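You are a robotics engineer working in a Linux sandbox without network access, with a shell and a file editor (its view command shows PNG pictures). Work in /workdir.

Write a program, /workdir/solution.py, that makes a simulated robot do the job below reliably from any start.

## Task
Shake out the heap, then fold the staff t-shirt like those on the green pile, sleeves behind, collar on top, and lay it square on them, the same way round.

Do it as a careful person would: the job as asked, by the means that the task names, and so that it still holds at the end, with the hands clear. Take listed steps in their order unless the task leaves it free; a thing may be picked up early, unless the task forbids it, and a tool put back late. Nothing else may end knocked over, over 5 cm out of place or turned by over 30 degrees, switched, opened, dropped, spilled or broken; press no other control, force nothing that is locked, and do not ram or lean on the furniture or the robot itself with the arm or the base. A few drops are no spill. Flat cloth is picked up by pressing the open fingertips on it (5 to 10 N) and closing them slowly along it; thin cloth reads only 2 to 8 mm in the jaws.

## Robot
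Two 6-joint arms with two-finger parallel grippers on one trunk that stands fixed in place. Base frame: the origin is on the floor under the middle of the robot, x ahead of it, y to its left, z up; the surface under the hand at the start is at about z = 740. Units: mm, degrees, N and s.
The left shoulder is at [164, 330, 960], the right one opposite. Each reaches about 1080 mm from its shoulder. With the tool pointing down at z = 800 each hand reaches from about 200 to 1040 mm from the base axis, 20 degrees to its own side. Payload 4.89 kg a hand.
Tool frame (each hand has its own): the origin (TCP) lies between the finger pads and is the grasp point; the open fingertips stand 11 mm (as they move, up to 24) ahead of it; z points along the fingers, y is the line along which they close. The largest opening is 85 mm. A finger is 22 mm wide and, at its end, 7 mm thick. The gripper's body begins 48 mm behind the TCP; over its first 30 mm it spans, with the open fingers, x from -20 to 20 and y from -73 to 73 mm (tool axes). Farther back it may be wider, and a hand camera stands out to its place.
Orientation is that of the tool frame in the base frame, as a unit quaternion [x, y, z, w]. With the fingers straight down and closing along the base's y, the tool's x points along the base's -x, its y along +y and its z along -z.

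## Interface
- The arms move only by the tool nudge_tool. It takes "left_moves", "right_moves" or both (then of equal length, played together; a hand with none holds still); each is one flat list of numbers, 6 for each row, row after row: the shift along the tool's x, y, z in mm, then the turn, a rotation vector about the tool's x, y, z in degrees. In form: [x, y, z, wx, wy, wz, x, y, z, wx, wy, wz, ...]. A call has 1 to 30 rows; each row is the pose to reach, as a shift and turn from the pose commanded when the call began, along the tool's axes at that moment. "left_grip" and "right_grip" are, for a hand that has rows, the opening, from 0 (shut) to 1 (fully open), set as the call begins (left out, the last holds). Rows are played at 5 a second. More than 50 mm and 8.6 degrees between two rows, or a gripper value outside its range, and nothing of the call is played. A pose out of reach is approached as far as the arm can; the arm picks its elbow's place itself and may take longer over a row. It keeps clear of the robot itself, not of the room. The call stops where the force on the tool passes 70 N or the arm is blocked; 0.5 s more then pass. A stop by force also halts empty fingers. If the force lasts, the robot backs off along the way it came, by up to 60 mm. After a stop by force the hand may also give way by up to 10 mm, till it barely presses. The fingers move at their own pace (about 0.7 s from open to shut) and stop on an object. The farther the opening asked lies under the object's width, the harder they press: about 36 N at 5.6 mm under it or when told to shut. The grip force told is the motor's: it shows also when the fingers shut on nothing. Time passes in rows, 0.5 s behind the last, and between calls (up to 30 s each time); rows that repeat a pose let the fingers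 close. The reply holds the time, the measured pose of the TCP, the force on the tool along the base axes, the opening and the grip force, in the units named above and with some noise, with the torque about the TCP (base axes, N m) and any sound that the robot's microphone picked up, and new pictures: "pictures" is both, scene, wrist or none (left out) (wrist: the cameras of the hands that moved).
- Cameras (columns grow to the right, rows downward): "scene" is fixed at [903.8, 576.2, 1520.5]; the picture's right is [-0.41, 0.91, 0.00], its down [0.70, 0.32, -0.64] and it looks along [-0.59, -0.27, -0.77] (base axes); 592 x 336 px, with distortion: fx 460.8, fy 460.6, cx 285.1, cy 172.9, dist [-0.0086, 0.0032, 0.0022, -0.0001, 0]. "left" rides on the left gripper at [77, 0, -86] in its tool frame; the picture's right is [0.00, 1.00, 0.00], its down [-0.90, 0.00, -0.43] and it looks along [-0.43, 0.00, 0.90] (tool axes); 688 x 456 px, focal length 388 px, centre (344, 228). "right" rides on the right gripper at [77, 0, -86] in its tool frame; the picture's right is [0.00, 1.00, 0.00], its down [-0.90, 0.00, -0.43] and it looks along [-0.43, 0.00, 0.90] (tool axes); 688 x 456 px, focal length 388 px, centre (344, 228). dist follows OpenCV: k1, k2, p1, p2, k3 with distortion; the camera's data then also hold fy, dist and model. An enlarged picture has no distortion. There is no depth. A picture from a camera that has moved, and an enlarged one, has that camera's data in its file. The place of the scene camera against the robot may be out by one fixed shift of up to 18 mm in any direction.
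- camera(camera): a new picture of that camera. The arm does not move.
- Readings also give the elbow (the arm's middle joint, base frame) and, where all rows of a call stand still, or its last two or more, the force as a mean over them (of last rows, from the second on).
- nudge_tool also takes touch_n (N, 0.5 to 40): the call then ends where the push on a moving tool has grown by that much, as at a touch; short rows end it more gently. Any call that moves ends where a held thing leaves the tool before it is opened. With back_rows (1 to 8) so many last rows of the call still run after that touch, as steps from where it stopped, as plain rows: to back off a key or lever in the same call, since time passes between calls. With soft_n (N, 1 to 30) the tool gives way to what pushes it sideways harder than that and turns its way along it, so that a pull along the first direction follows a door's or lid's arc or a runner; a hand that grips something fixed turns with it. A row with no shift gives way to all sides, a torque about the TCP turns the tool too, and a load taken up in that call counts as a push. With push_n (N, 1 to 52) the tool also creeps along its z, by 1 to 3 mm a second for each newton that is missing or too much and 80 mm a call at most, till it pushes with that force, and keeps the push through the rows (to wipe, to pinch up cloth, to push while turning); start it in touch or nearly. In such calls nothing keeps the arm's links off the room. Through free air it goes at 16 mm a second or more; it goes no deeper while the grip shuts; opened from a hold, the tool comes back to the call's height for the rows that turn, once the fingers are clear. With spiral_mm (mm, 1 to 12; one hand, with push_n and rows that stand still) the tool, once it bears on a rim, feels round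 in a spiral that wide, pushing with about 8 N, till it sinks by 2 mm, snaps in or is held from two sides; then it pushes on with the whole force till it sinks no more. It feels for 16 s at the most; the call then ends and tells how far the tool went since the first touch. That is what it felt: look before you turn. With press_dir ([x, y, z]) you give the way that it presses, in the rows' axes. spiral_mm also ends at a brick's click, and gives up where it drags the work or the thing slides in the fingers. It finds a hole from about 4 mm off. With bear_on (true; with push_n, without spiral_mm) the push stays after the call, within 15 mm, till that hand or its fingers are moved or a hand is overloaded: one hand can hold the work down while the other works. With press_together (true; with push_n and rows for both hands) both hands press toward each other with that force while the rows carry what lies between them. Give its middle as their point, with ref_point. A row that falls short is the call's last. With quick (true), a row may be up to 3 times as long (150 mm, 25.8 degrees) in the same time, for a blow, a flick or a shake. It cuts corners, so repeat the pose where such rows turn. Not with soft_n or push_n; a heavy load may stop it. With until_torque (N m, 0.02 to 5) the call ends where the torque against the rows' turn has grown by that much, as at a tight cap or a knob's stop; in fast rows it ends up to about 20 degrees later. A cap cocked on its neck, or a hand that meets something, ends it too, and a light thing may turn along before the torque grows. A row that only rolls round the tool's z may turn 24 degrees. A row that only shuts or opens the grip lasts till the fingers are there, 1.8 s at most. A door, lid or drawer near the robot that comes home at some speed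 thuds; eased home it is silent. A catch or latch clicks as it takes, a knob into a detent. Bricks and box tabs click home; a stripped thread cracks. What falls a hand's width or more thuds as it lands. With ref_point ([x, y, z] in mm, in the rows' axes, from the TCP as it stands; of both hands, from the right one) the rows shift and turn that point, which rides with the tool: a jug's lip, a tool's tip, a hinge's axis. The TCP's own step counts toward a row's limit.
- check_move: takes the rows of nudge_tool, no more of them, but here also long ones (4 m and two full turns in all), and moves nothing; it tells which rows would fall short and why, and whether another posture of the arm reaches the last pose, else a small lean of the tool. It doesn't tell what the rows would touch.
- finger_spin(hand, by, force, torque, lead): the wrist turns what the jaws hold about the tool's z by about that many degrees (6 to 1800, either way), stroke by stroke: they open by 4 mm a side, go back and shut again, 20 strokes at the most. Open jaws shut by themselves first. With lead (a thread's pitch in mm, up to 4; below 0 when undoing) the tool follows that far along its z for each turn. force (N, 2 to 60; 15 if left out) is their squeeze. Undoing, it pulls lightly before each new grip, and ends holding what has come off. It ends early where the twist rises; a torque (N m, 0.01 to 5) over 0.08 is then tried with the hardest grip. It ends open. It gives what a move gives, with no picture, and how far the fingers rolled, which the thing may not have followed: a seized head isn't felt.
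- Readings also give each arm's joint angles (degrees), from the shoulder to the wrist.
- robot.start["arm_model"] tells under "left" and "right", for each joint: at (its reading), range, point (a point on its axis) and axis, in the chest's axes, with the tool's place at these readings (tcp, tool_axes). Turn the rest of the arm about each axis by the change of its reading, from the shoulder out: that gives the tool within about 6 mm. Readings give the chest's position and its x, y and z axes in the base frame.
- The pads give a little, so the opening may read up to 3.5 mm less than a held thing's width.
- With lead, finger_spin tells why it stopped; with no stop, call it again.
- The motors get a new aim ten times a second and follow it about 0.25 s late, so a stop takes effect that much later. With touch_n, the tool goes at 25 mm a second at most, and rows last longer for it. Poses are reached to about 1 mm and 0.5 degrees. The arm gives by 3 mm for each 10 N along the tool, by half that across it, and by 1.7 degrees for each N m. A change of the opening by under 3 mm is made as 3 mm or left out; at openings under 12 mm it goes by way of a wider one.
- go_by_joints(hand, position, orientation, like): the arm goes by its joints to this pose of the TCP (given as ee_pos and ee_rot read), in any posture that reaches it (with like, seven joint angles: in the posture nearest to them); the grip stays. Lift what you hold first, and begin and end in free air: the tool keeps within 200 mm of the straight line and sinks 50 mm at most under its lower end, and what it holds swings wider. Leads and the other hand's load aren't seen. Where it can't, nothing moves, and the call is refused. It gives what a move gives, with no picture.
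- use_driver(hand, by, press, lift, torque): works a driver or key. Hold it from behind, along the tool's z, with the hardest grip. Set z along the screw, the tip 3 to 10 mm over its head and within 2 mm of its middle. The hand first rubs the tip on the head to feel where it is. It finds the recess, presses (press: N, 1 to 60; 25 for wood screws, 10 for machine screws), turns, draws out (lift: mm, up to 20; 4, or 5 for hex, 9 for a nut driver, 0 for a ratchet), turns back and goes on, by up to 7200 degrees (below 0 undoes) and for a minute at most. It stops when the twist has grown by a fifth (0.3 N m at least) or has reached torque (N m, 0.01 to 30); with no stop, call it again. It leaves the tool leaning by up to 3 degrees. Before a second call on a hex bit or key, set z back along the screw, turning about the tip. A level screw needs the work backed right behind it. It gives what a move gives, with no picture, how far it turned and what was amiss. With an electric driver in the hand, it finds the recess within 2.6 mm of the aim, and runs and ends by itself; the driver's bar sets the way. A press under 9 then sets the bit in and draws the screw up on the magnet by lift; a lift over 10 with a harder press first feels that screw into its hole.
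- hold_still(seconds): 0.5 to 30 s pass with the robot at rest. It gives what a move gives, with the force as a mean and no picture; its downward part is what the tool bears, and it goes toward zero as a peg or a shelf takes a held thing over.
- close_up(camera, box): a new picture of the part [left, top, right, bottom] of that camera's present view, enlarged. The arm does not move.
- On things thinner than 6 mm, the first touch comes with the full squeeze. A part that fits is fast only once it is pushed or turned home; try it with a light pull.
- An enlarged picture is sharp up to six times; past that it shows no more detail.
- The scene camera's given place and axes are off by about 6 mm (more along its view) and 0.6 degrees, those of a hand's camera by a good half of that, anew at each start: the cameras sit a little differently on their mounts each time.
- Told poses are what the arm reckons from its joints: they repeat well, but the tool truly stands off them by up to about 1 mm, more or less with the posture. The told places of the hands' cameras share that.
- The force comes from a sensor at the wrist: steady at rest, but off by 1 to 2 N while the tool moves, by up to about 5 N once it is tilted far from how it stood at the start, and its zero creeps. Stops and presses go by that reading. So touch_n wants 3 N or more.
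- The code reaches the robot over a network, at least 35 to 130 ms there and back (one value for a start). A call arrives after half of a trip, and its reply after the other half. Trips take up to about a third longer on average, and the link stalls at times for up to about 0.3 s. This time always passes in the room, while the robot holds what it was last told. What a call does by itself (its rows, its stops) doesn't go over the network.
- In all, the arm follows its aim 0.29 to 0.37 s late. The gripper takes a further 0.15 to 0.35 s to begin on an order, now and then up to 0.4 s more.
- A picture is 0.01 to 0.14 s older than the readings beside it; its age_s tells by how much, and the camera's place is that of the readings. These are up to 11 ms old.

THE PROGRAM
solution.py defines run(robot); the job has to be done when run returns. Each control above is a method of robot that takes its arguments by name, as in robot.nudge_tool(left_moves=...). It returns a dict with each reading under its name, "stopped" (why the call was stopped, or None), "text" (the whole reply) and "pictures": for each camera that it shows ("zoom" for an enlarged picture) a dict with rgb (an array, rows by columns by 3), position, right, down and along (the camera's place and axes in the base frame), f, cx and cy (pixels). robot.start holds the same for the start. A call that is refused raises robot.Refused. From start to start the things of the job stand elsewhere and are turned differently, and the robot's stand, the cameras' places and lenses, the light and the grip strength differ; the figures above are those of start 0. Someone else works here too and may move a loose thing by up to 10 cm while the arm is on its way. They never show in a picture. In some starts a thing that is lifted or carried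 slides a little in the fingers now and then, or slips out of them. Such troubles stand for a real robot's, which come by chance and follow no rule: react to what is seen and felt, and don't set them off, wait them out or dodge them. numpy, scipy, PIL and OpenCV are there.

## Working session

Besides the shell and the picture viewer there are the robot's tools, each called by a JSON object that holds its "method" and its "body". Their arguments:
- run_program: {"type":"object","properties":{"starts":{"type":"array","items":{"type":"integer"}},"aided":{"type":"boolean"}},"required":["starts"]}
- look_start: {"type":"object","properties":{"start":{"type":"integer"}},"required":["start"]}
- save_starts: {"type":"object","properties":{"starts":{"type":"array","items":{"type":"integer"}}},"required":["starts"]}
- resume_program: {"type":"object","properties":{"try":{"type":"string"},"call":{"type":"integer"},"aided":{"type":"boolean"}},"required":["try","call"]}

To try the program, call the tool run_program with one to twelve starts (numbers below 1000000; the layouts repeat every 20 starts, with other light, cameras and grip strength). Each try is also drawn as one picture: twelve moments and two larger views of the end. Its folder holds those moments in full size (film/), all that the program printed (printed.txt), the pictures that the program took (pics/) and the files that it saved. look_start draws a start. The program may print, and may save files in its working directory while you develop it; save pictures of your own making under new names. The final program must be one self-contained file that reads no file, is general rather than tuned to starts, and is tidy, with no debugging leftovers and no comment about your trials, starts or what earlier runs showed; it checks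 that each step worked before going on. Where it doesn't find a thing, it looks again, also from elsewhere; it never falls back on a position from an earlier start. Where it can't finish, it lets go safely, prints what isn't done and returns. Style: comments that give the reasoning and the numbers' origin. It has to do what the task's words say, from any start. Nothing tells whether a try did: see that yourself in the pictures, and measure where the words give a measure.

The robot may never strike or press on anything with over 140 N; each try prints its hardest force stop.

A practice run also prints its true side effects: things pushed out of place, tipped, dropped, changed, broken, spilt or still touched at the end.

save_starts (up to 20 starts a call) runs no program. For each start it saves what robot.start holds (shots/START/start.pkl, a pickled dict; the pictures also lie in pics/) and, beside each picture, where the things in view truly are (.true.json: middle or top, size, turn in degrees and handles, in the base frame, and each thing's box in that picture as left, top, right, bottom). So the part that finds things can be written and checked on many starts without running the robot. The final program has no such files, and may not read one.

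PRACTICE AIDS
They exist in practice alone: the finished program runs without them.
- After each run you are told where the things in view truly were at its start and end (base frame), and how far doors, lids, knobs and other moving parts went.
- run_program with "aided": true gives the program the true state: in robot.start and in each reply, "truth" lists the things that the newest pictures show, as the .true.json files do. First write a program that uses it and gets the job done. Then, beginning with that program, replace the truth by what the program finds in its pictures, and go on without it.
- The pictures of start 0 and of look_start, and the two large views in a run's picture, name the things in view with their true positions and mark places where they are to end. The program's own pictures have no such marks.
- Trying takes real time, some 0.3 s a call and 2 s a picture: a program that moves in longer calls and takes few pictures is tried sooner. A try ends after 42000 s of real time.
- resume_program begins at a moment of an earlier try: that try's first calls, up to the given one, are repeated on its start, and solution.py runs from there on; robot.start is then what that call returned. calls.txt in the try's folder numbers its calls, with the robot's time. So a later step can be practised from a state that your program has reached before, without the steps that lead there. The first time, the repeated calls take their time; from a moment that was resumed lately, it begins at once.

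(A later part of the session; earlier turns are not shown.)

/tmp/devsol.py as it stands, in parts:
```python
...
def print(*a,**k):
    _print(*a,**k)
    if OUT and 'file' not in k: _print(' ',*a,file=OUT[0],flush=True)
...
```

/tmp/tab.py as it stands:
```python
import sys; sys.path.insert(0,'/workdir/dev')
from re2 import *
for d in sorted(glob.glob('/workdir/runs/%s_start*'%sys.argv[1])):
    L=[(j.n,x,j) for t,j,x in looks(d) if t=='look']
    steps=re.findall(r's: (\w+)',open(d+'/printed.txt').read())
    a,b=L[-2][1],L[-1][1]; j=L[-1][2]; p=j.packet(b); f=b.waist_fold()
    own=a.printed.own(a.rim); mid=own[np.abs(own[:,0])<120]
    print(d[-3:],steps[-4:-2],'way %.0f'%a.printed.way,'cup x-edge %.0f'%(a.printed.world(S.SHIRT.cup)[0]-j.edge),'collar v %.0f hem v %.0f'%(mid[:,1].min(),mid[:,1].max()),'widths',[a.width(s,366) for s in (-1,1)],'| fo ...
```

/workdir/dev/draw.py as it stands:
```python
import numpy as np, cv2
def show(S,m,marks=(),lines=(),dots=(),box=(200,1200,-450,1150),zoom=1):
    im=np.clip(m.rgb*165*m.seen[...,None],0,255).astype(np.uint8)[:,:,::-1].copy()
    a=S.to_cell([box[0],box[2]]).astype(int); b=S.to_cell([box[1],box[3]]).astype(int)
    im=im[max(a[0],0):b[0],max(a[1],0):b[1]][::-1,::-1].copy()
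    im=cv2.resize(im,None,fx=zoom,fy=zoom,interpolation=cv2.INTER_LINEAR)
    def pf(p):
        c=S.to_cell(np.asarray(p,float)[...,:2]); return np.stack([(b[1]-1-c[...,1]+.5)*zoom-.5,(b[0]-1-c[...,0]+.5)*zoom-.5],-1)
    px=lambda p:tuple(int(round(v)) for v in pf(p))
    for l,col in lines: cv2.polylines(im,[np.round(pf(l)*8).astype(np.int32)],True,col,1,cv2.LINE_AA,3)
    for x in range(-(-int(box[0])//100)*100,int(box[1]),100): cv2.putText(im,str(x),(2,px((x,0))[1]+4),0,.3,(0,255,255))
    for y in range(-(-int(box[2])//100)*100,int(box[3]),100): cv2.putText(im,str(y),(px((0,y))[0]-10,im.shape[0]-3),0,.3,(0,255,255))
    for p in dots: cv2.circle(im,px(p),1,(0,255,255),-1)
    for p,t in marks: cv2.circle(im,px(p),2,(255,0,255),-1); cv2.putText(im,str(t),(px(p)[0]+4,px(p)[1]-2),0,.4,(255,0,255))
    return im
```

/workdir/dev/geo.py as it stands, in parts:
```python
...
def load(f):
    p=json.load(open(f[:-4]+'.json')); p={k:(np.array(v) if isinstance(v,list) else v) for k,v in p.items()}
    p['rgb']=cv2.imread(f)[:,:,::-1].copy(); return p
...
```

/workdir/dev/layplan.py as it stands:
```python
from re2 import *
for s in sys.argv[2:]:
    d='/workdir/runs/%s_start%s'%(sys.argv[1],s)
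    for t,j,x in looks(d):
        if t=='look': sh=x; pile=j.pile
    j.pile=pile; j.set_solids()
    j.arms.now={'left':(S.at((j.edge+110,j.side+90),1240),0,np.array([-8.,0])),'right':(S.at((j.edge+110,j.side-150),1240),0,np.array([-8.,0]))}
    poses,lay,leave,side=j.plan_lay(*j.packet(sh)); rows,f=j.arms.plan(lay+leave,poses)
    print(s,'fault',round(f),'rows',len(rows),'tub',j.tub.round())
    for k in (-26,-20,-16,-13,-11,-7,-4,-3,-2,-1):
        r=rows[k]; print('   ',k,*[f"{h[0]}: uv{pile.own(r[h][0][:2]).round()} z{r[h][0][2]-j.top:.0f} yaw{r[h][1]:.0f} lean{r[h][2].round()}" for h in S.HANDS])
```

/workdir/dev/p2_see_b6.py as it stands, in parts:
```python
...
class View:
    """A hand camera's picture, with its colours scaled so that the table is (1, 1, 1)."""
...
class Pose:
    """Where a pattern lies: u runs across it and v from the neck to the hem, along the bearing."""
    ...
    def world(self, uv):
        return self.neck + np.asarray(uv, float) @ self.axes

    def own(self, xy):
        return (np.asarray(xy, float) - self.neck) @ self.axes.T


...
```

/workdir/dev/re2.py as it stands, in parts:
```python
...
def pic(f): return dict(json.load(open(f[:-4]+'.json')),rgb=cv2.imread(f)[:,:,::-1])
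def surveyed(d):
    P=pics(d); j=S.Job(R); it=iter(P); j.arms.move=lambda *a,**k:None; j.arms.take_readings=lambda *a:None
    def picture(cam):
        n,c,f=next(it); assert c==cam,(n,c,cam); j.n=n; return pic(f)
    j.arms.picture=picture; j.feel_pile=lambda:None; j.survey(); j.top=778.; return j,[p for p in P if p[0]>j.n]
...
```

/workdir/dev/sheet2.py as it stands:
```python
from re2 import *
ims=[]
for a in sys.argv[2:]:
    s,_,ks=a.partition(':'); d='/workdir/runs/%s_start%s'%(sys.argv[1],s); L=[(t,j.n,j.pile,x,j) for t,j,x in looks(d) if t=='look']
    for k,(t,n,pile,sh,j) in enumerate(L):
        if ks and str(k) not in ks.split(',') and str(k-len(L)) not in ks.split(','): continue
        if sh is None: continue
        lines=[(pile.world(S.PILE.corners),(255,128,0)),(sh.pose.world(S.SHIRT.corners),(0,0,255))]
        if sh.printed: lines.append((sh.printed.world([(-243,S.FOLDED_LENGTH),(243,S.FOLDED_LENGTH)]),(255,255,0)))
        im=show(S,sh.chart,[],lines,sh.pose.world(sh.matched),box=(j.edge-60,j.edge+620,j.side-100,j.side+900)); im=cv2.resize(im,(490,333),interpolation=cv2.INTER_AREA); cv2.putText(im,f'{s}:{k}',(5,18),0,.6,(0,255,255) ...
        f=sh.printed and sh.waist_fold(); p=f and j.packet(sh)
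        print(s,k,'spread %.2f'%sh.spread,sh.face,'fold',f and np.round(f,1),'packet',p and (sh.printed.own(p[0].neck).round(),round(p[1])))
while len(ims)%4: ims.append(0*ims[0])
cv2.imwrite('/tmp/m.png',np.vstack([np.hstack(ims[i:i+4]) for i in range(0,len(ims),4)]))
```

{"method": "run_program", "body": {"starts": [601,602,604,606,609,610,611,613,614,616,617,618]}}

```text
start 601: the program ran to its end; ended at 251 s after 124 calls; force stops 0; side effects: none; picture: runs/032_start601/film.png
truly, at the start (base frame, mm): green staff t-shirt middle [674.0, 317.0, 784.0], its own corners (two of the hem, then the upper outer ends) [[767.0, 325.0, 744.0], [663.0, 299.0, 742.0], [754.0, 443.0, 752.0], [742.0, 258.0, 741.0]], the middle of its top edge [564.0, 349.0, 745.0], 12% lying open; folded green t-shirt middle [634.0, -147.0, 769.0], turned -89.0 degrees; folded green t-shirt middle [640.0, -155.0, 749.0], turned -92.0 degrees
truly, at the end (base frame, mm): green staff t-shirt middle [621.0, -154.0, 792.0], its own corners (two of the hem, then the upper outer ends) [[762.0, -111.0, 781.0], [753.0, -188.0, 781.0], [665.0, -92.0, 780.0], [681.0, -169.0, 798.0]], the middle of its top edge [798.0, -154.0, 781.0], 28% lying open
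0 s: survey
20 s: shake_out
Setback: a pinch came up empty
39 s: shake_out
106 s: shake_out
146 s: lay_by_side
168 s: lay_by_hem
191 s: fold_hem_under
213 s: lay_on_pile
Seen from above, shirt and pile together measure 288 by 368 mm
The shirt lies folded on the pile.

start 602: the program ran to its end; ended at 163 s after 86 calls; force stops 0; side effects: none; picture: runs/032_start602/film.png
truly, at the start (base frame, mm): green staff t-shirt middle [607.0, 362.0, 784.0], its own corners (two of the hem, then the upper outer ends) [[513.0, 354.0, 744.0], [618.0, 381.0, 742.0], [527.0, 237.0, 752.0], [538.0, 422.0, 741.0]], the middle of its top edge [716.0, 331.0, 745.0], 12% lying open; folded green t-shirt middle [589.0, -164.0, 769.0], turned -89.0 degrees; folded green t-shirt middle [596.0, -171.0, 749.0], turned -91.0 degrees
truly, at the end (base frame, mm): green staff t-shirt middle [569.0, -173.0, 791.0], its own corners (two of the hem, then the upper outer ends) [[713.0, -142.0, 781.0], [713.0, -215.0, 780.0], [612.0, -120.0, 780.0], [632.0, -210.0, 791.0]], the middle of its top edge [747.0, -171.0, 781.0], 29% lying open
0 s: survey
19 s: shake_out
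58 s: lay_by_side
80 s: lay_by_hem
104 s: fold_hem_under
127 s: lay_on_pile
Seen from above, shirt and pile together measure 286 by 351 mm
The shirt lies folded on the pile.

start 604: the program ran to its end; ended at 172 s after 86 calls; force stops 0; side effects: none; picture: runs/032_start604/film.png
truly, at the start (base frame, mm): green staff t-shirt middle [557.0, 362.0, 784.0], its own corners (two of the hem, then the upper outer ends) [[463.0, 354.0, 744.0], [568.0, 381.0, 742.0], [477.0, 237.0, 752.0], [488.0, 422.0, 741.0]], the middle of its top edge [666.0, 331.0, 745.0], 12% lying open; folded green t-shirt middle [542.0, -116.0, 769.0], turned -87.0 degrees; folded green t-shirt middle [547.0, -120.0, 749.0], turned -89.0 degrees; laundry tub middle [887.0, -109.0, 790.0], turned -91.0 degrees
truly, at the end (base frame, mm): green staff t-shirt middle [522.0, -119.0, 790.0], its own corners (two of the hem, then the upper outer ends) [[671.0, -72.0, 780.0], [669.0, -158.0, 780.0], [554.0, -63.0, 780.0], [581.0, -144.0, 796.0]], the middle of its top edge [694.0, -116.0, 785.0], 28% lying open
0 s: survey
20 s: shake_out
64 s: lay_by_side
88 s: lay_by_hem
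113 s: fold_hem_under
135 s: lay_on_pile
Seen from above, shirt and pile together measure 297 by 356 mm
The shirt lies folded on the pile.

start 606: the program ran to its end; ended at 475 s after 215 calls; force stops 0; side effects: none; picture: runs/032_start606/film.png
truly, at the start (base frame, mm): green staff t-shirt middle [707.0, 362.0, 784.0], its own corners (two of the hem, then the upper outer ends) [[613.0, 354.0, 744.0], [718.0, 381.0, 742.0], [627.0, 237.0, 752.0], [638.0, 422.0, 741.0]], the middle of its top edge [816.0, 331.0, 745.0], 12% lying open; folded green t-shirt middle [685.0, -125.0, 769.0], turned -90.0 degrees; folded green t-shirt middle [691.0, -133.0, 749.0], turned -93.0 degrees
truly, at the end (base frame, mm): green staff t-shirt middle [662.0, -132.0, 791.0], its own corners (two of the hem, then the upper outer ends) [[806.0, -72.0, 781.0], [792.0, -162.0, 781.0], [692.0, -103.0, 780.0], [725.0, -163.0, 796.0]], the middle of its top edge [841.0, -140.0, 781.0], 29% lying open
0 s: survey
20 s: shake_out
103 s: lay_by_side
128 s: lay_by_hem
153 s: fold_hem_under
176 s: shake_out
Setback: the cloth slipped out
235 s: shake_out
276 s: lay_by_side
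300 s: shake_out
364 s: lay_by_side
388 s: lay_by_hem
414 s: fold_hem_under
437 s: lay_on_pile
Seen from above, shirt and pile together measure 297 by 354 mm
The shirt lies folded on the pile.

start 609: the program ran to its end; ended at 169 s after 86 calls; force stops 0; side effects: none; picture: runs/032_start609/film.png
truly, at the start (base frame, mm): green staff t-shirt middle [574.0, 267.0, 784.0], its own corners (two of the hem, then the upper outer ends) [[667.0, 275.0, 744.0], [563.0, 249.0, 742.0], [654.0, 393.0, 752.0], [642.0, 208.0, 741.0]], the middle of its top edge [464.0, 299.0, 745.0], 12% lying open; folded green t-shirt middle [523.0, -141.0, 769.0], turned -89.0 degrees; folded green t-shirt middle [530.0, -149.0, 749.0], turned -92.0 degrees
truly, at the end (base frame, mm): green staff t-shirt middle [508.0, -146.0, 792.0], its own corners (two of the hem, then the upper outer ends) [[667.0, -82.0, 781.0], [645.0, -149.0, 781.0], [556.0, -103.0, 780.0], [551.0, -149.0, 792.0]], the middle of its top edge [683.0, -150.0, 781.0], 28% lying open
0 s: survey
19 s: shake_out
63 s: lay_by_side
87 s: lay_by_hem
112 s: fold_hem_under
133 s: lay_on_pile
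Seen from above, shirt and pile together measure 286 by 363 mm
The shirt lies folded on the pile.

start 610: the program ran to its end; ended at 341 s after 157 calls; force stops 0; side effects: none; picture: runs/032_start610/film.png
truly, at the start (base frame, mm): green staff t-shirt middle [623.0, 317.0, 784.0], its own corners (two of the hem, then the upper outer ends) [[717.0, 326.0, 744.0], [613.0, 299.0, 742.0], [704.0, 443.0, 752.0], [692.0, 258.0, 741.0]], the middle of its top edge [514.0, 349.0, 745.0], 12% lying open; folded green t-shirt middle [582.0, -100.0, 769.0], turned -85.0 degrees; folded green t-shirt middle [587.0, -103.0, 749.0], turned -88.0 degrees
truly, at the end (base frame, mm): green staff t-shirt middle [564.0, -107.0, 791.0], its own corners (two of the hem, then the upper outer ends) [[693.0, -49.0, 791.0], [694.0, -120.0, 781.0], [623.0, -41.0, 784.0], [626.0, -162.0, 789.0]], the middle of its top edge [744.0, -80.0, 781.0], 28% lying open
0 s: survey
19 s: shake_out
75 s: shake_out
118 s: shake_out
159 s: shake_out
215 s: shake_out
257 s: lay_by_side
280 s: fold_hem_under
303 s: lay_on_pile
Seen from above, shirt and pile together measure 286 by 374 mm
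The shirt lies folded on the pile.

start 611: the program ran to its end; ended at 171 s after 86 calls; force stops 0; side effects: none; picture: runs/032_start611/film.png
truly, at the start (base frame, mm): green staff t-shirt middle [557.0, 312.0, 784.0], its own corners (two of the hem, then the upper outer ends) [[463.0, 304.0, 744.0], [568.0, 331.0, 742.0], [476.0, 187.0, 752.0], [488.0, 372.0, 741.0]], the middle of its top edge [666.0, 281.0, 745.0], 12% lying open; folded green t-shirt middle [530.0, -134.0, 769.0], turned -85.0 degrees; folded green t-shirt middle [535.0, -137.0, 749.0], turned -88.0 degrees
truly, at the end (base frame, mm): green staff t-shirt middle [505.0, -141.0, 790.0], its own corners (two of the hem, then the upper outer ends) [[644.0, -94.0, 781.0], [638.0, -166.0, 781.0], [557.0, -77.0, 780.0], [557.0, -162.0, 788.0]], the middle of its top edge [688.0, -121.0, 781.0], 29% lying open
0 s: survey
19 s: shake_out
60 s: lay_by_side
86 s: lay_by_hem
111 s: fold_hem_under
132 s: lay_on_pile
Seen from above, shirt and pile together measure 290 by 368 mm
The shirt lies folded on the pile.

start 613: the program ran to its end; ended at 187 s after 98 calls; force stops 0; side effects: none; picture: runs/032_start613/film.png
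truly, at the start (base frame, mm): green staff t-shirt middle [707.0, 363.0, 784.0], its own corners (two of the hem, then the upper outer ends) [[613.0, 354.0, 744.0], [717.0, 381.0, 742.0], [626.0, 237.0, 752.0], [638.0, 422.0, 741.0]], the middle of its top edge [816.0, 331.0, 745.0], 12% lying open; folded green t-shirt middle [675.0, -89.0, 769.0], turned -89.0 degrees; folded green t-shirt middle [682.0, -96.0, 749.0], turned -91.0 degrees
truly, at the end (base frame, mm): green staff t-shirt middle [639.0, -86.0, 790.0], its own corners (two of the hem, then the upper outer ends) [[793.0, -38.0, 781.0], [802.0, -144.0, 781.0], [640.0, -53.0, 780.0], [719.0, -105.0, 788.0]], the middle of its top edge [801.0, -104.0, 787.0], 28% lying open
0 s: survey
20 s: shake_out
61 s: lay_by_side
82 s: lay_by_side
104 s: lay_by_hem
129 s: fold_hem_under
148 s: lay_on_pile
Seen from above, shirt and pile together measure 305 by 360 mm
The shirt lies folded on the pile.

start 614: the program ran to its end; ended at 210 s after 112 calls; force stops 0; side effects: none; picture: runs/032_start614/film.png
truly, at the start (base frame, mm): green staff t-shirt middle [607.0, 362.0, 784.0], its own corners (two of the hem, then the upper outer ends) [[513.0, 354.0, 744.0], [618.0, 381.0, 742.0], [527.0, 237.0, 752.0], [538.0, 422.0, 741.0]], the middle of its top edge [716.0, 331.0, 745.0], 12% lying open; folded green t-shirt middle [578.0, 34.0, 769.0], turned -89.0 degrees; folded green t-shirt middle [584.0, 27.0, 749.0], turned -92.0 degrees
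truly, at the end (base frame, mm): green staff t-shirt middle [549.0, 30.0, 791.0], its own corners (two of the hem, then the upper outer ends) [[692.0, 84.0, 789.0], [659.0, 4.0, 784.0], [624.0, 81.0, 780.0], [600.0, 18.0, 786.0]], the middle of its top edge [731.0, 47.0, 781.0], 29% lying open
0 s: survey
19 s: shake_out
Setback: a pinch came up empty
37 s: shake_out
78 s: lay_by_side
100 s: lay_by_side
123 s: lay_by_hem
146 s: fold_hem_under
172 s: lay_on_pile
Seen from above, shirt and pile together measure 290 by 369 mm
The shirt lies folded on the pile.

start 616: the program ran to its end; ended at 189 s after 99 calls; force stops 0; side effects: none; picture: runs/032_start616/film.png
truly, at the start (base frame, mm): green staff t-shirt middle [607.0, 362.0, 784.0], its own corners (two of the hem, then the upper outer ends) [[513.0, 354.0, 744.0], [618.0, 381.0, 742.0], [527.0, 237.0, 752.0], [538.0, 422.0, 741.0]], the middle of its top edge [716.0, 331.0, 745.0], 12% lying open; folded green t-shirt middle [591.0, -111.0, 769.0], turned -90.0 degrees
truly, at the end (base frame, mm): green staff t-shirt middle [562.0, -117.0, 790.0], its own corners (two of the hem, then the upper outer ends) [[681.0, -98.0, 783.0], [698.0, -175.0, 781.0], [596.0, -57.0, 780.0], [648.0, -152.0, 790.0]], the middle of its top edge [744.0, -133.0, 781.0], 29% lying open
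0 s: survey
19 s: shake_out
59 s: lay_by_side
83 s: lay_by_hem
110 s: fold_hem_under
Setback: a pinch came up empty
130 s: fold_hem_under
153 s: lay_on_pile
Seen from above, shirt and pile together measure 294 by 369 mm
The shirt lies folded on the pile.

start 617: the program ran to its end; ended at 173 s after 88 calls; force stops 0; side effects: none; picture: runs/032_start617/film.png
truly, at the start (base frame, mm): green staff t-shirt middle [607.0, 362.0, 784.0], its own corners (two of the hem, then the upper outer ends) [[513.0, 354.0, 744.0], [618.0, 381.0, 742.0], [527.0, 237.0, 752.0], [538.0, 422.0, 741.0]], the middle of its top edge [716.0, 331.0, 745.0], 12% lying open; folded green t-shirt middle [579.0, -103.0, 769.0], turned -86.0 degrees; folded green t-shirt middle [584.0, -108.0, 749.0], turned -89.0 degrees
truly, at the end (base frame, mm): green staff t-shirt middle [556.0, -112.0, 791.0], its own corners (two of the hem, then the upper outer ends) [[702.0, -79.0, 781.0], [712.0, -156.0, 781.0], [576.0, -69.0, 780.0], [607.0, -139.0, 794.0]], the middle of its top edge [717.0, -106.0, 793.0], 27% lying open
0 s: survey
18 s: shake_out
58 s: lay_by_side
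82 s: lay_by_hem
109 s: fold_hem_under
136 s: lay_on_pile
Seen from above, shirt and pile together measure 290 by 347 mm
The shirt lies folded on the pile.

start 618: the program ran to its end; ended at 237 s after 112 calls; force stops 0; side effects: none; picture: runs/032_start618/film.png
truly, at the start (base frame, mm): green staff t-shirt middle [674.0, 317.0, 784.0], its own corners (two of the hem, then the upper outer ends) [[767.0, 325.0, 744.0], [663.0, 299.0, 742.0], [754.0, 443.0, 752.0], [742.0, 258.0, 741.0]], the middle of its top edge [564.0, 349.0, 745.0], 12% lying open; folded green t-shirt middle [632.0, -124.0, 769.0], turned -85.0 degrees; folded green t-shirt middle [637.0, -127.0, 749.0], turned -88.0 degrees
truly, at the end (base frame, mm): green staff t-shirt middle [614.0, -130.0, 791.0], its own corners (two of the hem, then the upper outer ends) [[780.0, -77.0, 781.0], [767.0, -149.0, 781.0], [648.0, -69.0, 780.0], [661.0, -147.0, 800.0]], the middle of its top edge [781.0, -117.0, 788.0], 27% lying open
0 s: survey
20 s: shake_out
78 s: shake_out
118 s: lay_by_side
142 s: lay_by_hem
172 s: fold_hem_under
196 s: lay_on_pile
Seen from above, shirt and pile together measure 292 by 351 mm
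The shirt lies folded on the pile.
```

```bash
cd /workdir/dev; python fin2.py 032; cp /tmp/m.png /tmp/m32.png; timeout 400 python /tmp/tab.py 032
```

```text
601 -148..138(286) -149..139(288) -149..135(284) -143..136(279) -152..134(285) v -10..358 rect [288. 368.] ang 0.9 cup [ -9. 217.] 1.0 pile [ 637. -150.] -179.6
602 -148..136(284) -149..135(284) -148..132(280) -147..131(278) -144..130(274) v 0..351 rect [286. 350.] ang 1.2 cup [-11. 221.] 0.8 pile [ 588. -165.] -179.3
604 -146..150(296) -146..146(292) -146..143(289) -146..145(291) -140..145(285) v 4..358 rect [296. 355.] ang 1.1 cup [ -3. 226.] -1.3 pile [ 542. -118.] -177.0
606 -148..146(294) -149..147(296) -149..139(289) -143..138(281) -156..135(291) v 2..352 rect [297. 354.] ang 1.7 cup [  1. 224.] -0.7 pile [ 684. -128.] -180.6
609 -142..140(282) -143..141(284) -145..139(284) -143..135(278) -137..135(272) v -9..354 rect [286. 363.] ang 1.1 cup [-12. 224.] 1.2 pile [ 525. -143.] -179.6
610 -143..144(287) -143..136(279) -143..133(276) -143..132(275) -143..133(276) v -15..360 rect [287. 374.] ang 0.8 cup [ -0. 220.] 1.0 pile [ 583. -100.] -175.4
611 -143..143(286) -144..141(285) -146..139(285) -144..138(283) -138..140(278) v -1..366 rect [288. 366.] ang 0.6 cup [-10. 224.] 0.7 pile [ 529. -136.] -175.4
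613 -140..157(297) -143..160(303) -144..152(296) -143..150(292) -140..152(292) v 10..370 rect [305. 361.] ang 0.8 cup [ 13. 241.] -4.1 pile [675. -91.] -179.3
614 -146..144(290) -144..140(284) -145..139(284) -143..139(282) -137..139(276) v -0..369 rect [290. 369.] ang -0.3 cup [ -4. 226.] 3.2 pile [577.  32.] -179.7
616 -150..138(288) -149..144(292) -149..141(290) -150..140(290) -149..139(288) v -1..368 rect [294. 370.] ang 0.1 cup [-10. 218.] -3.8 pile [ 590. -112.] -180.7
617 -151..137(289) -149..138(288) -149..139(287) -145..142(287) -145..141(287) v 8..355 rect [290. 348.] ang -1.0 cup [ -2. 225.] -1.2 pile [ 580. -106.] -176.9
618 -143..146(290) -146..139(286) -144..138(282) -144..139(283) -141..141(282) v 5..356 rect [292. 351.] ang 1.0 cup [ -5. 230.] 0.4 pile [ 634. -125.] -175.2
601 ['lay_by_side', 'lay_by_hem'] way 6 cup x-edge 98 collar v 653 hem v 679 widths [np.float64(226.0), np.float64(242.0)] | fold 364 skew 1.3 L 370 neck x-edge 26
602 ['lay_by_side', 'lay_by_hem'] way 3 cup x-edge 124 collar v 654 hem v 657 widths [np.float64(234.0), np.float64(244.0)] | fold 361 skew -0.6 L 365 neck x-edge 26
604 ['lay_by_side', 'lay_by_hem'] way 4 cup x-edge 152 collar v 635 hem v 646 widths [np.float64(228.0), np.float64(236.0)] | fold 357 skew 0.8 L 355 neck x-edge 40
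606 ['lay_by_side', 'lay_by_hem'] way 5 cup x-edge 14 collar v 671 hem v 683 widths [np.float64(232.0), np.float64(234.0)] | fold 360 skew 0.7 L 364 neck x-edge -6
609 ['lay_by_side', 'lay_by_hem'] way 7 cup x-edge 130 collar v 655 hem v 669 widths [np.float64(234.0), np.float64(226.0)] | fold 356 skew -1.7 L 356 neck x-edge 43
610 ['shake_out', 'lay_by_side'] way -85 cup x-edge 249 collar v -6 hem v 624 widths [np.float64(238.0), np.float64(234.0)] | fold 359 skew 1.4 L 369 neck x-edge 17
611 ['lay_by_side', 'lay_by_hem'] way 1 cup x-edge 133 collar v 645 hem v 651 widths [np.float64(228.0), np.float64(238.0)] | fold 365 skew -0.5 L 373 neck x-edge 15
613 ['lay_by_side', 'lay_by_hem'] way 10 cup x-edge -6 collar v 704 hem v 715 widths [np.float64(210.0), np.float64(236.0)] | fold 353 skew 1.3 L 358 neck x-edge -34
614 ['lay_by_side', 'lay_by_hem'] way 3 cup x-edge 104 collar v 553 hem v 631 widths [np.float64(202.0), np.float64(234.0)] | fold 367 skew -1.3 L 372 neck x-edge -29
616 ['lay_by_hem', 'fold_hem_under'] way 3 cup x-edge 101 collar v 662 hem v 675 widths [np.float64(224.0), np.float64(250.0)] | fold 370 skew 2.3 L 366 neck x-edge 34
617 ['lay_by_side', 'lay_by_hem'] way -1 cup x-edge 97 collar v 669 hem v 700 widths [np.float64(222.0), np.float64(236.0)] | fold 349 skew 1.0 L 347 neck x-edge 50
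618 ['lay_by_side', 'lay_by_hem'] way 4 cup x-edge 109 collar v 645 hem v 659 widths [np.float64(208.0), np.float64(238.0)] | fold 348 skew 0.2 L 348 neck x-edge 42
```

View /tmp/m32.png

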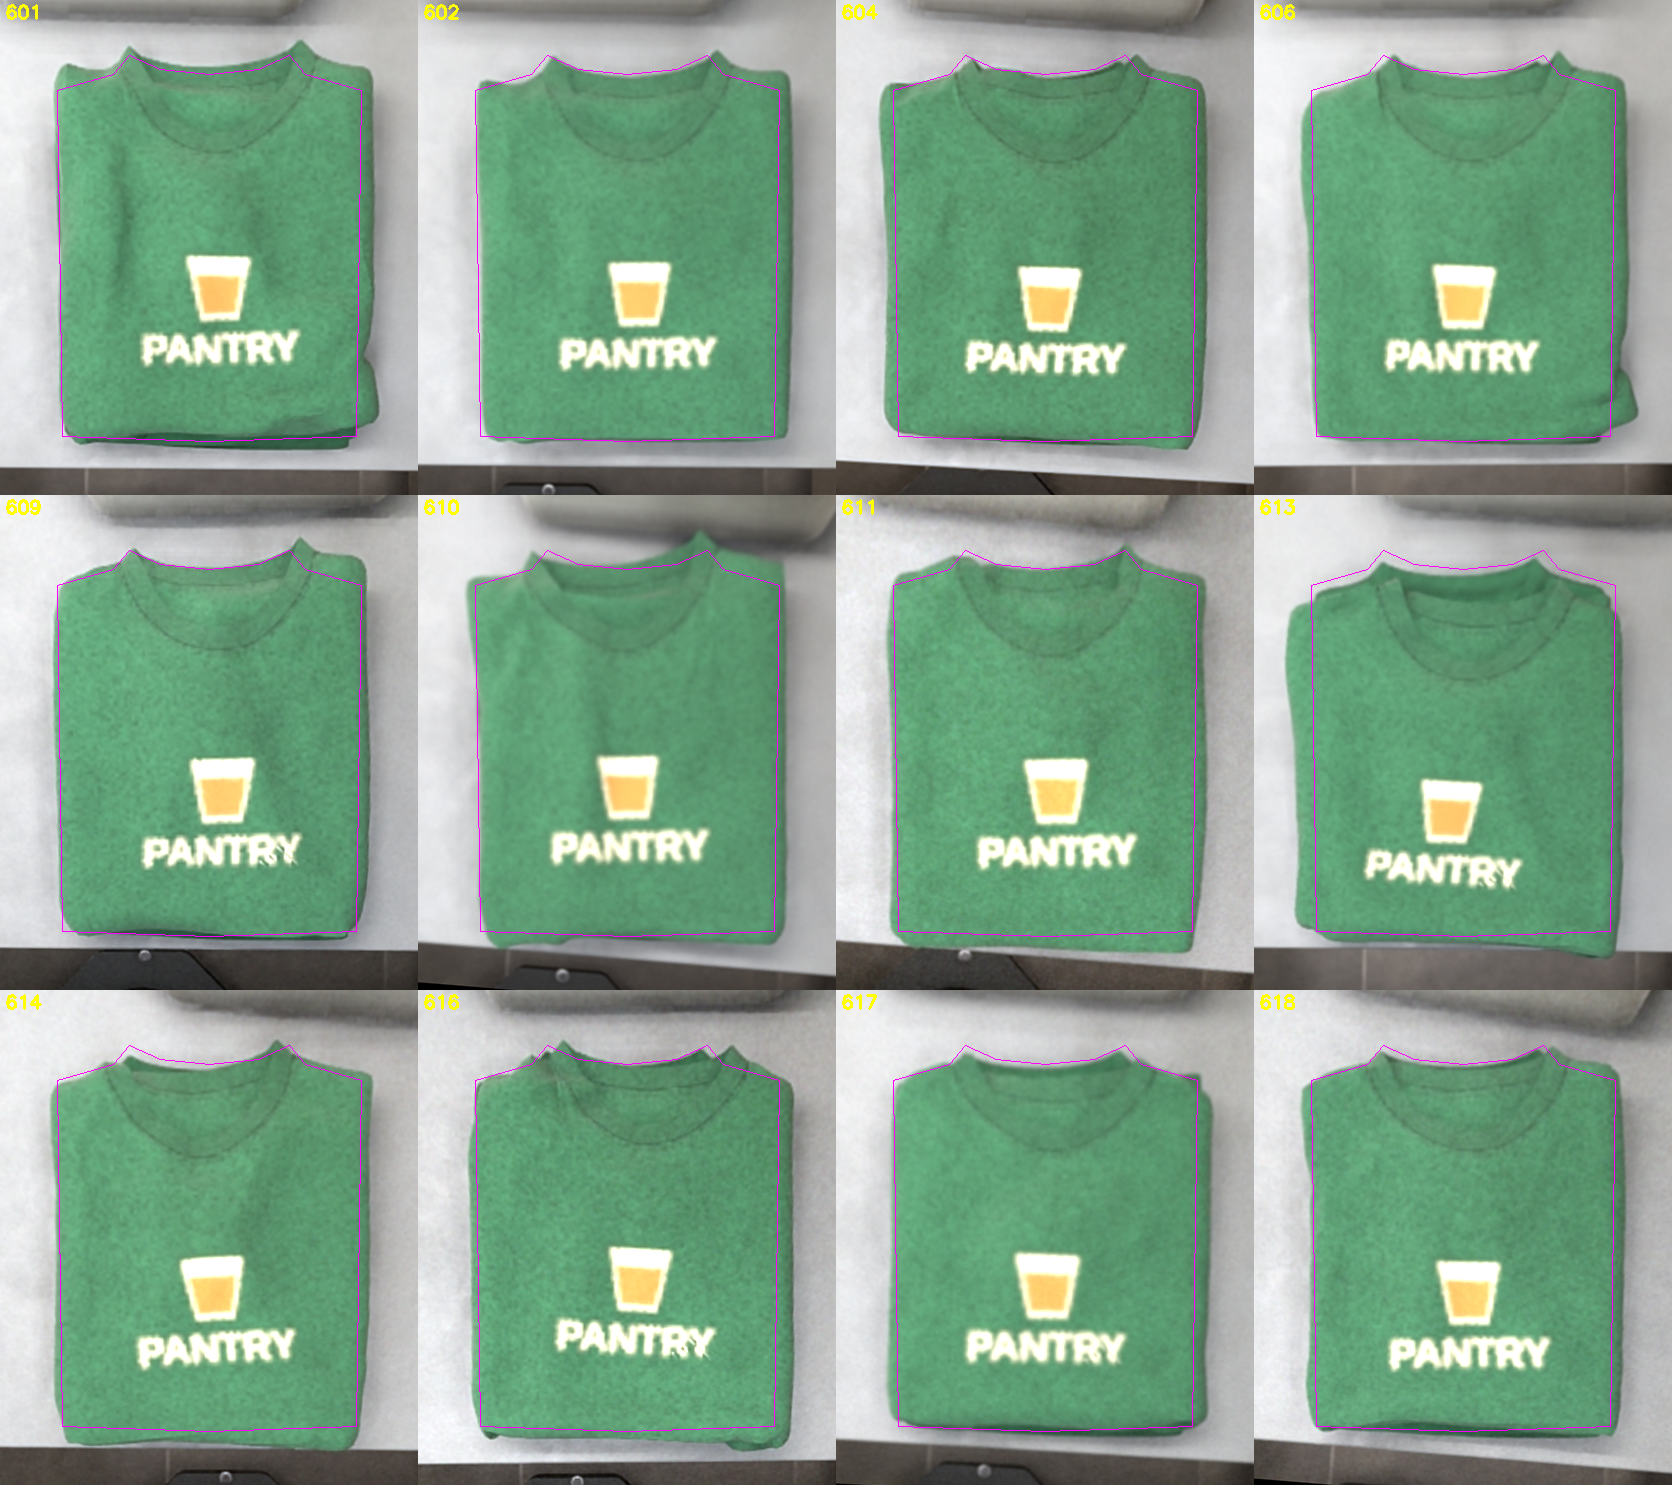

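```bash
cd /workdir; cat > /tmp/box.py <<'E'
import json,glob,itertools,numpy as np,cv2
ims=[]
for f in sorted(glob.glob('shots/*/pics/*.true.json'))[:60]:
    T=json.load(open(f))['things']; c=json.load(open(f.replace('.true.json','.json')))
    P=[t for t in T if 'folded' in t['name'] and t['centre'][2]>760]
    if not P or 'scene' in f: continue
    t=P[0]; a=np.radians(t['yaw']); R=np.array([[np.cos(a),-np.sin(a),0],[np.sin(a),np.cos(a),0],[0,0,1]])
    def proj(W):
        q=(W-c['position'])@np.array([c['right'],c['down'],c['along']]).T; return q[:,:2]/q[:,2:]*c.get('f',388)+[c.get('cx',344),c.get('cy',228)]
    W=np.array(t['centre'])+(np.array(list(itertools.product((-.5,.5),repeat=3)))*t['size'])@R.T; q=proj(W)
    print(f,t['box'],np.r_[q.min(0),q.max(0)].round())
    if len(ims)<4:
        im=cv2.imread(f.replace('.true.json','.png')); top=q[[1,3,7,5]]; cv2.polylines(im,[top.round().astype(np.int32)],True,(255,0,255),1); b=t['box']; cv2.rectangle(im,b[:2],b[2:],(0,255,255),1); ims.append(im)
cv2.imwrite('/tmp/m.png',np.vstack([np.hstack(ims[:2]),np.hstack(ims[2:4])]))
E
python /tmp/box.py | head -20
```

```text
Traceback (most recent call last):
  File "/tmp/box.py", line 11, in <module>
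    print(f,t['box'],np.r_[q.min(0),q.max(0)].round())
            ~^^^^^^^
KeyError: 'box'
```

```bash
cd /workdir/dev; cat > /tmp/pl.py <<'E'
import sys; sys.path.insert(0,'/workdir/dev')
from re2 import *
ims=[]
for s,cen,yaw in (('602',(589,-164),-89),('604',(542,-116),-87),('614',(578,34),-89),('617',(579,-103),-86)):
    d='/workdir/runs/032_start'+s; j,P=surveyed(d)
    n,c,f=[p for p in P if p[1]=='right'][0]; v=S.View(pic(f),j.turns['right'])
    pose=S.Pose(cen,yaw-90); k=1.6
    uv=np.stack(np.meshgrid(np.arange(-170,170,1/k),np.arange(-215,215,1/k)),-1); uv[...,0]*=-1; W=pose.world(uv.reshape(-1,2)); q=(np.c_[W,np.full(len(W),772.)]-v.position)@(v.lens@v.axes).T; q=(q[:,:2]/q[:,2:]).reshape(uv.shape).astype(np.float32)
    im=(cv2.remap(v.rgb,q[...,0],q[...,1],cv2.INTER_CUBIC)[:,:,::-1]*260).clip(0,255).astype(np.uint8).copy()
    cv2.rectangle(im,(round((170-143)*k),round((215-186)*k)),(round((170+143)*k),round((215+186)*k)),(255,0,255),1); cv2.putText(im,s,(5,18),0,.6,(0,255,255),2); ims.append(im); print(pose.own(v.position[:2]).round(),v.position[2])
cv2.imwrite('/tmp/m2.png',np.hstack(ims))
E
python /tmp/pl.py
```

```text
[ -4. 167.] 1360.2
[  4. 165.] 1359.5
[ -9. 157.] 1360.1
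[  5. 158.] 1360.0
```

View /tmp/m2.png

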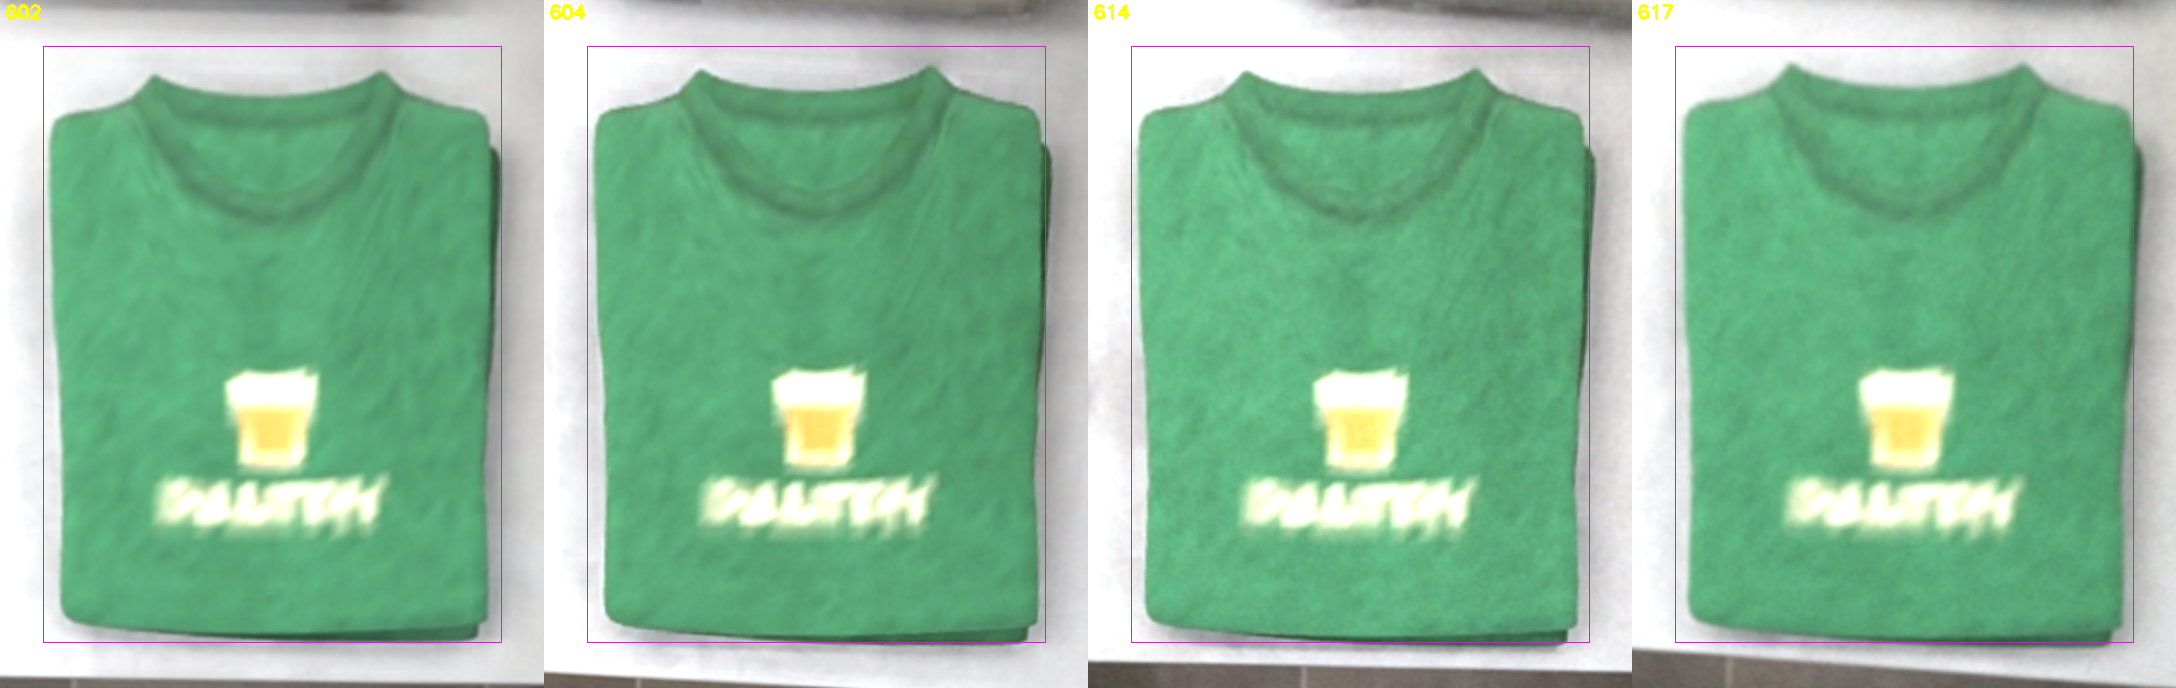

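```bash
cd /workdir/dev; timeout 500 python layplan.py 032 613 606 601 602 | cut -c1-170 | grep -v -E '^    -(26|20|13|3|2) '; python sheet2.py 032 613:-3,-2,-1 606:3,4,-2,-1 601:-1 | tail -8
```

```text
613 fault 3 rows 69 tub [896.  -6.]
    -16 l: uv[ 44. 330.] z94 yaw16 lean[  1. -56.] r: uv[44. 79.] z94 yaw166 lean[ -0. -30.]
    -11 l: uv[100. 330.] z15 yaw16 lean[  1. -56.] r: uv[99. 79.] z15 yaw166 lean[ -0. -20.]
    -7 l: uv[110. 330.] z16 yaw16 lean[  1. -56.] r: uv[110.  79.] z16 yaw166 lean[  3. -21.]
    -4 l: uv[139. 330.] z19 yaw16 lean[  1. -56.] r: uv[139.  79.] z19 yaw166 lean[ 12. -25.]
    -1 l: uv[148. 330.] z95 yaw16 lean[  1. -56.] r: uv[148.  79.] z95 yaw166 lean[ 15. -26.]
606 fault 3 rows 69 tub [918.  66.]
    -16 l: uv[ 44. 333.] z94 yaw14 lean[ -1. -56.] r: uv[44. 82.] z94 yaw164 lean[ -0. -42.]
    -11 l: uv[100. 333.] z15 yaw14 lean[ -1. -56.] r: uv[99. 82.] z15 yaw164 lean[ -0. -30.]
    -7 l: uv[110. 333.] z16 yaw14 lean[ -1. -56.] r: uv[110.  82.] z16 yaw164 lean[ -0. -28.]
    -4 l: uv[139. 333.] z19 yaw14 lean[ -1. -56.] r: uv[139.  82.] z19 yaw164 lean[ -0. -22.]
    -1 l: uv[148. 333.] z95 yaw14 lean[ -1. -56.] r: uv[148.  82.] z95 yaw164 lean[ 15. -26.]
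601 fault 2 rows 69 tub [868.  60.]
    -16 l: uv[44. 91.] z94 yaw-180 lean[  0. -56.] r: uv[ 44. 336.] z94 yaw0 lean[  0. -56.]
    -11 l: uv[99. 91.] z15 yaw-180 lean[  0. -56.] r: uv[ 99. 336.] z15 yaw0 lean[  0. -56.]
    -7 l: uv[110.  91.] z16 yaw-180 lean[  0. -53.] r: uv[110. 336.] z16 yaw0 lean[  0. -56.]
    -4 l: uv[139.  91.] z19 yaw-180 lean[  0. -45.] r: uv[139. 336.] z19 yaw0 lean[  0. -56.]
    -1 l: uv[148.  91.] z95 yaw-180 lean[ -0. -42.] r: uv[148. 336.] z95 yaw0 lean[  0. -56.]
602 fault 3 rows 69 tub [818.  46.]
    -16 l: uv[44. 83.] z94 yaw-179 lean[  1. -56.] r: uv[ 44. 333.] z94 yaw1 lean[  1. -56.]
    -11 l: uv[100.  83.] z15 yaw-179 lean[  1. -56.] r: uv[100. 333.] z15 yaw1 lean[  1. -56.]
    -7 l: uv[110.  83.] z16 yaw-179 lean[  1. -56.] r: uv[110. 333.] z16 yaw1 lean[  1. -56.]
    -4 l: uv[139.  83.] z19 yaw-179 lean[  1. -56.] r: uv[139. 333.] z19 yaw1 lean[  1. -56.]
    -1 l: uv[148.  83.] z95 yaw-179 lean[  1. -56.] r: uv[148. 333.] z95 yaw1 lean[  1. -56.]
613 3 spread 0.98 back fold None packet None
613 4 spread 0.93 front fold None packet None
613 5 spread 0.50 None fold [353.1   1.3] packet (array([ 5., -5.]), 358)
606 3 spread 1.00 front fold None packet None
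606 4 spread 0.53 None fold [ 3.662e+02 -1.000e-01] packet None
606 10 spread 1.00 front fold None packet None
606 11 spread 0.53 None fold [360.2   0.7] packet (array([ 3., -4.]), 364)
601 6 spread 0.53 None fold [364.    1.3] packet (array([10., -6.]), 370)
```

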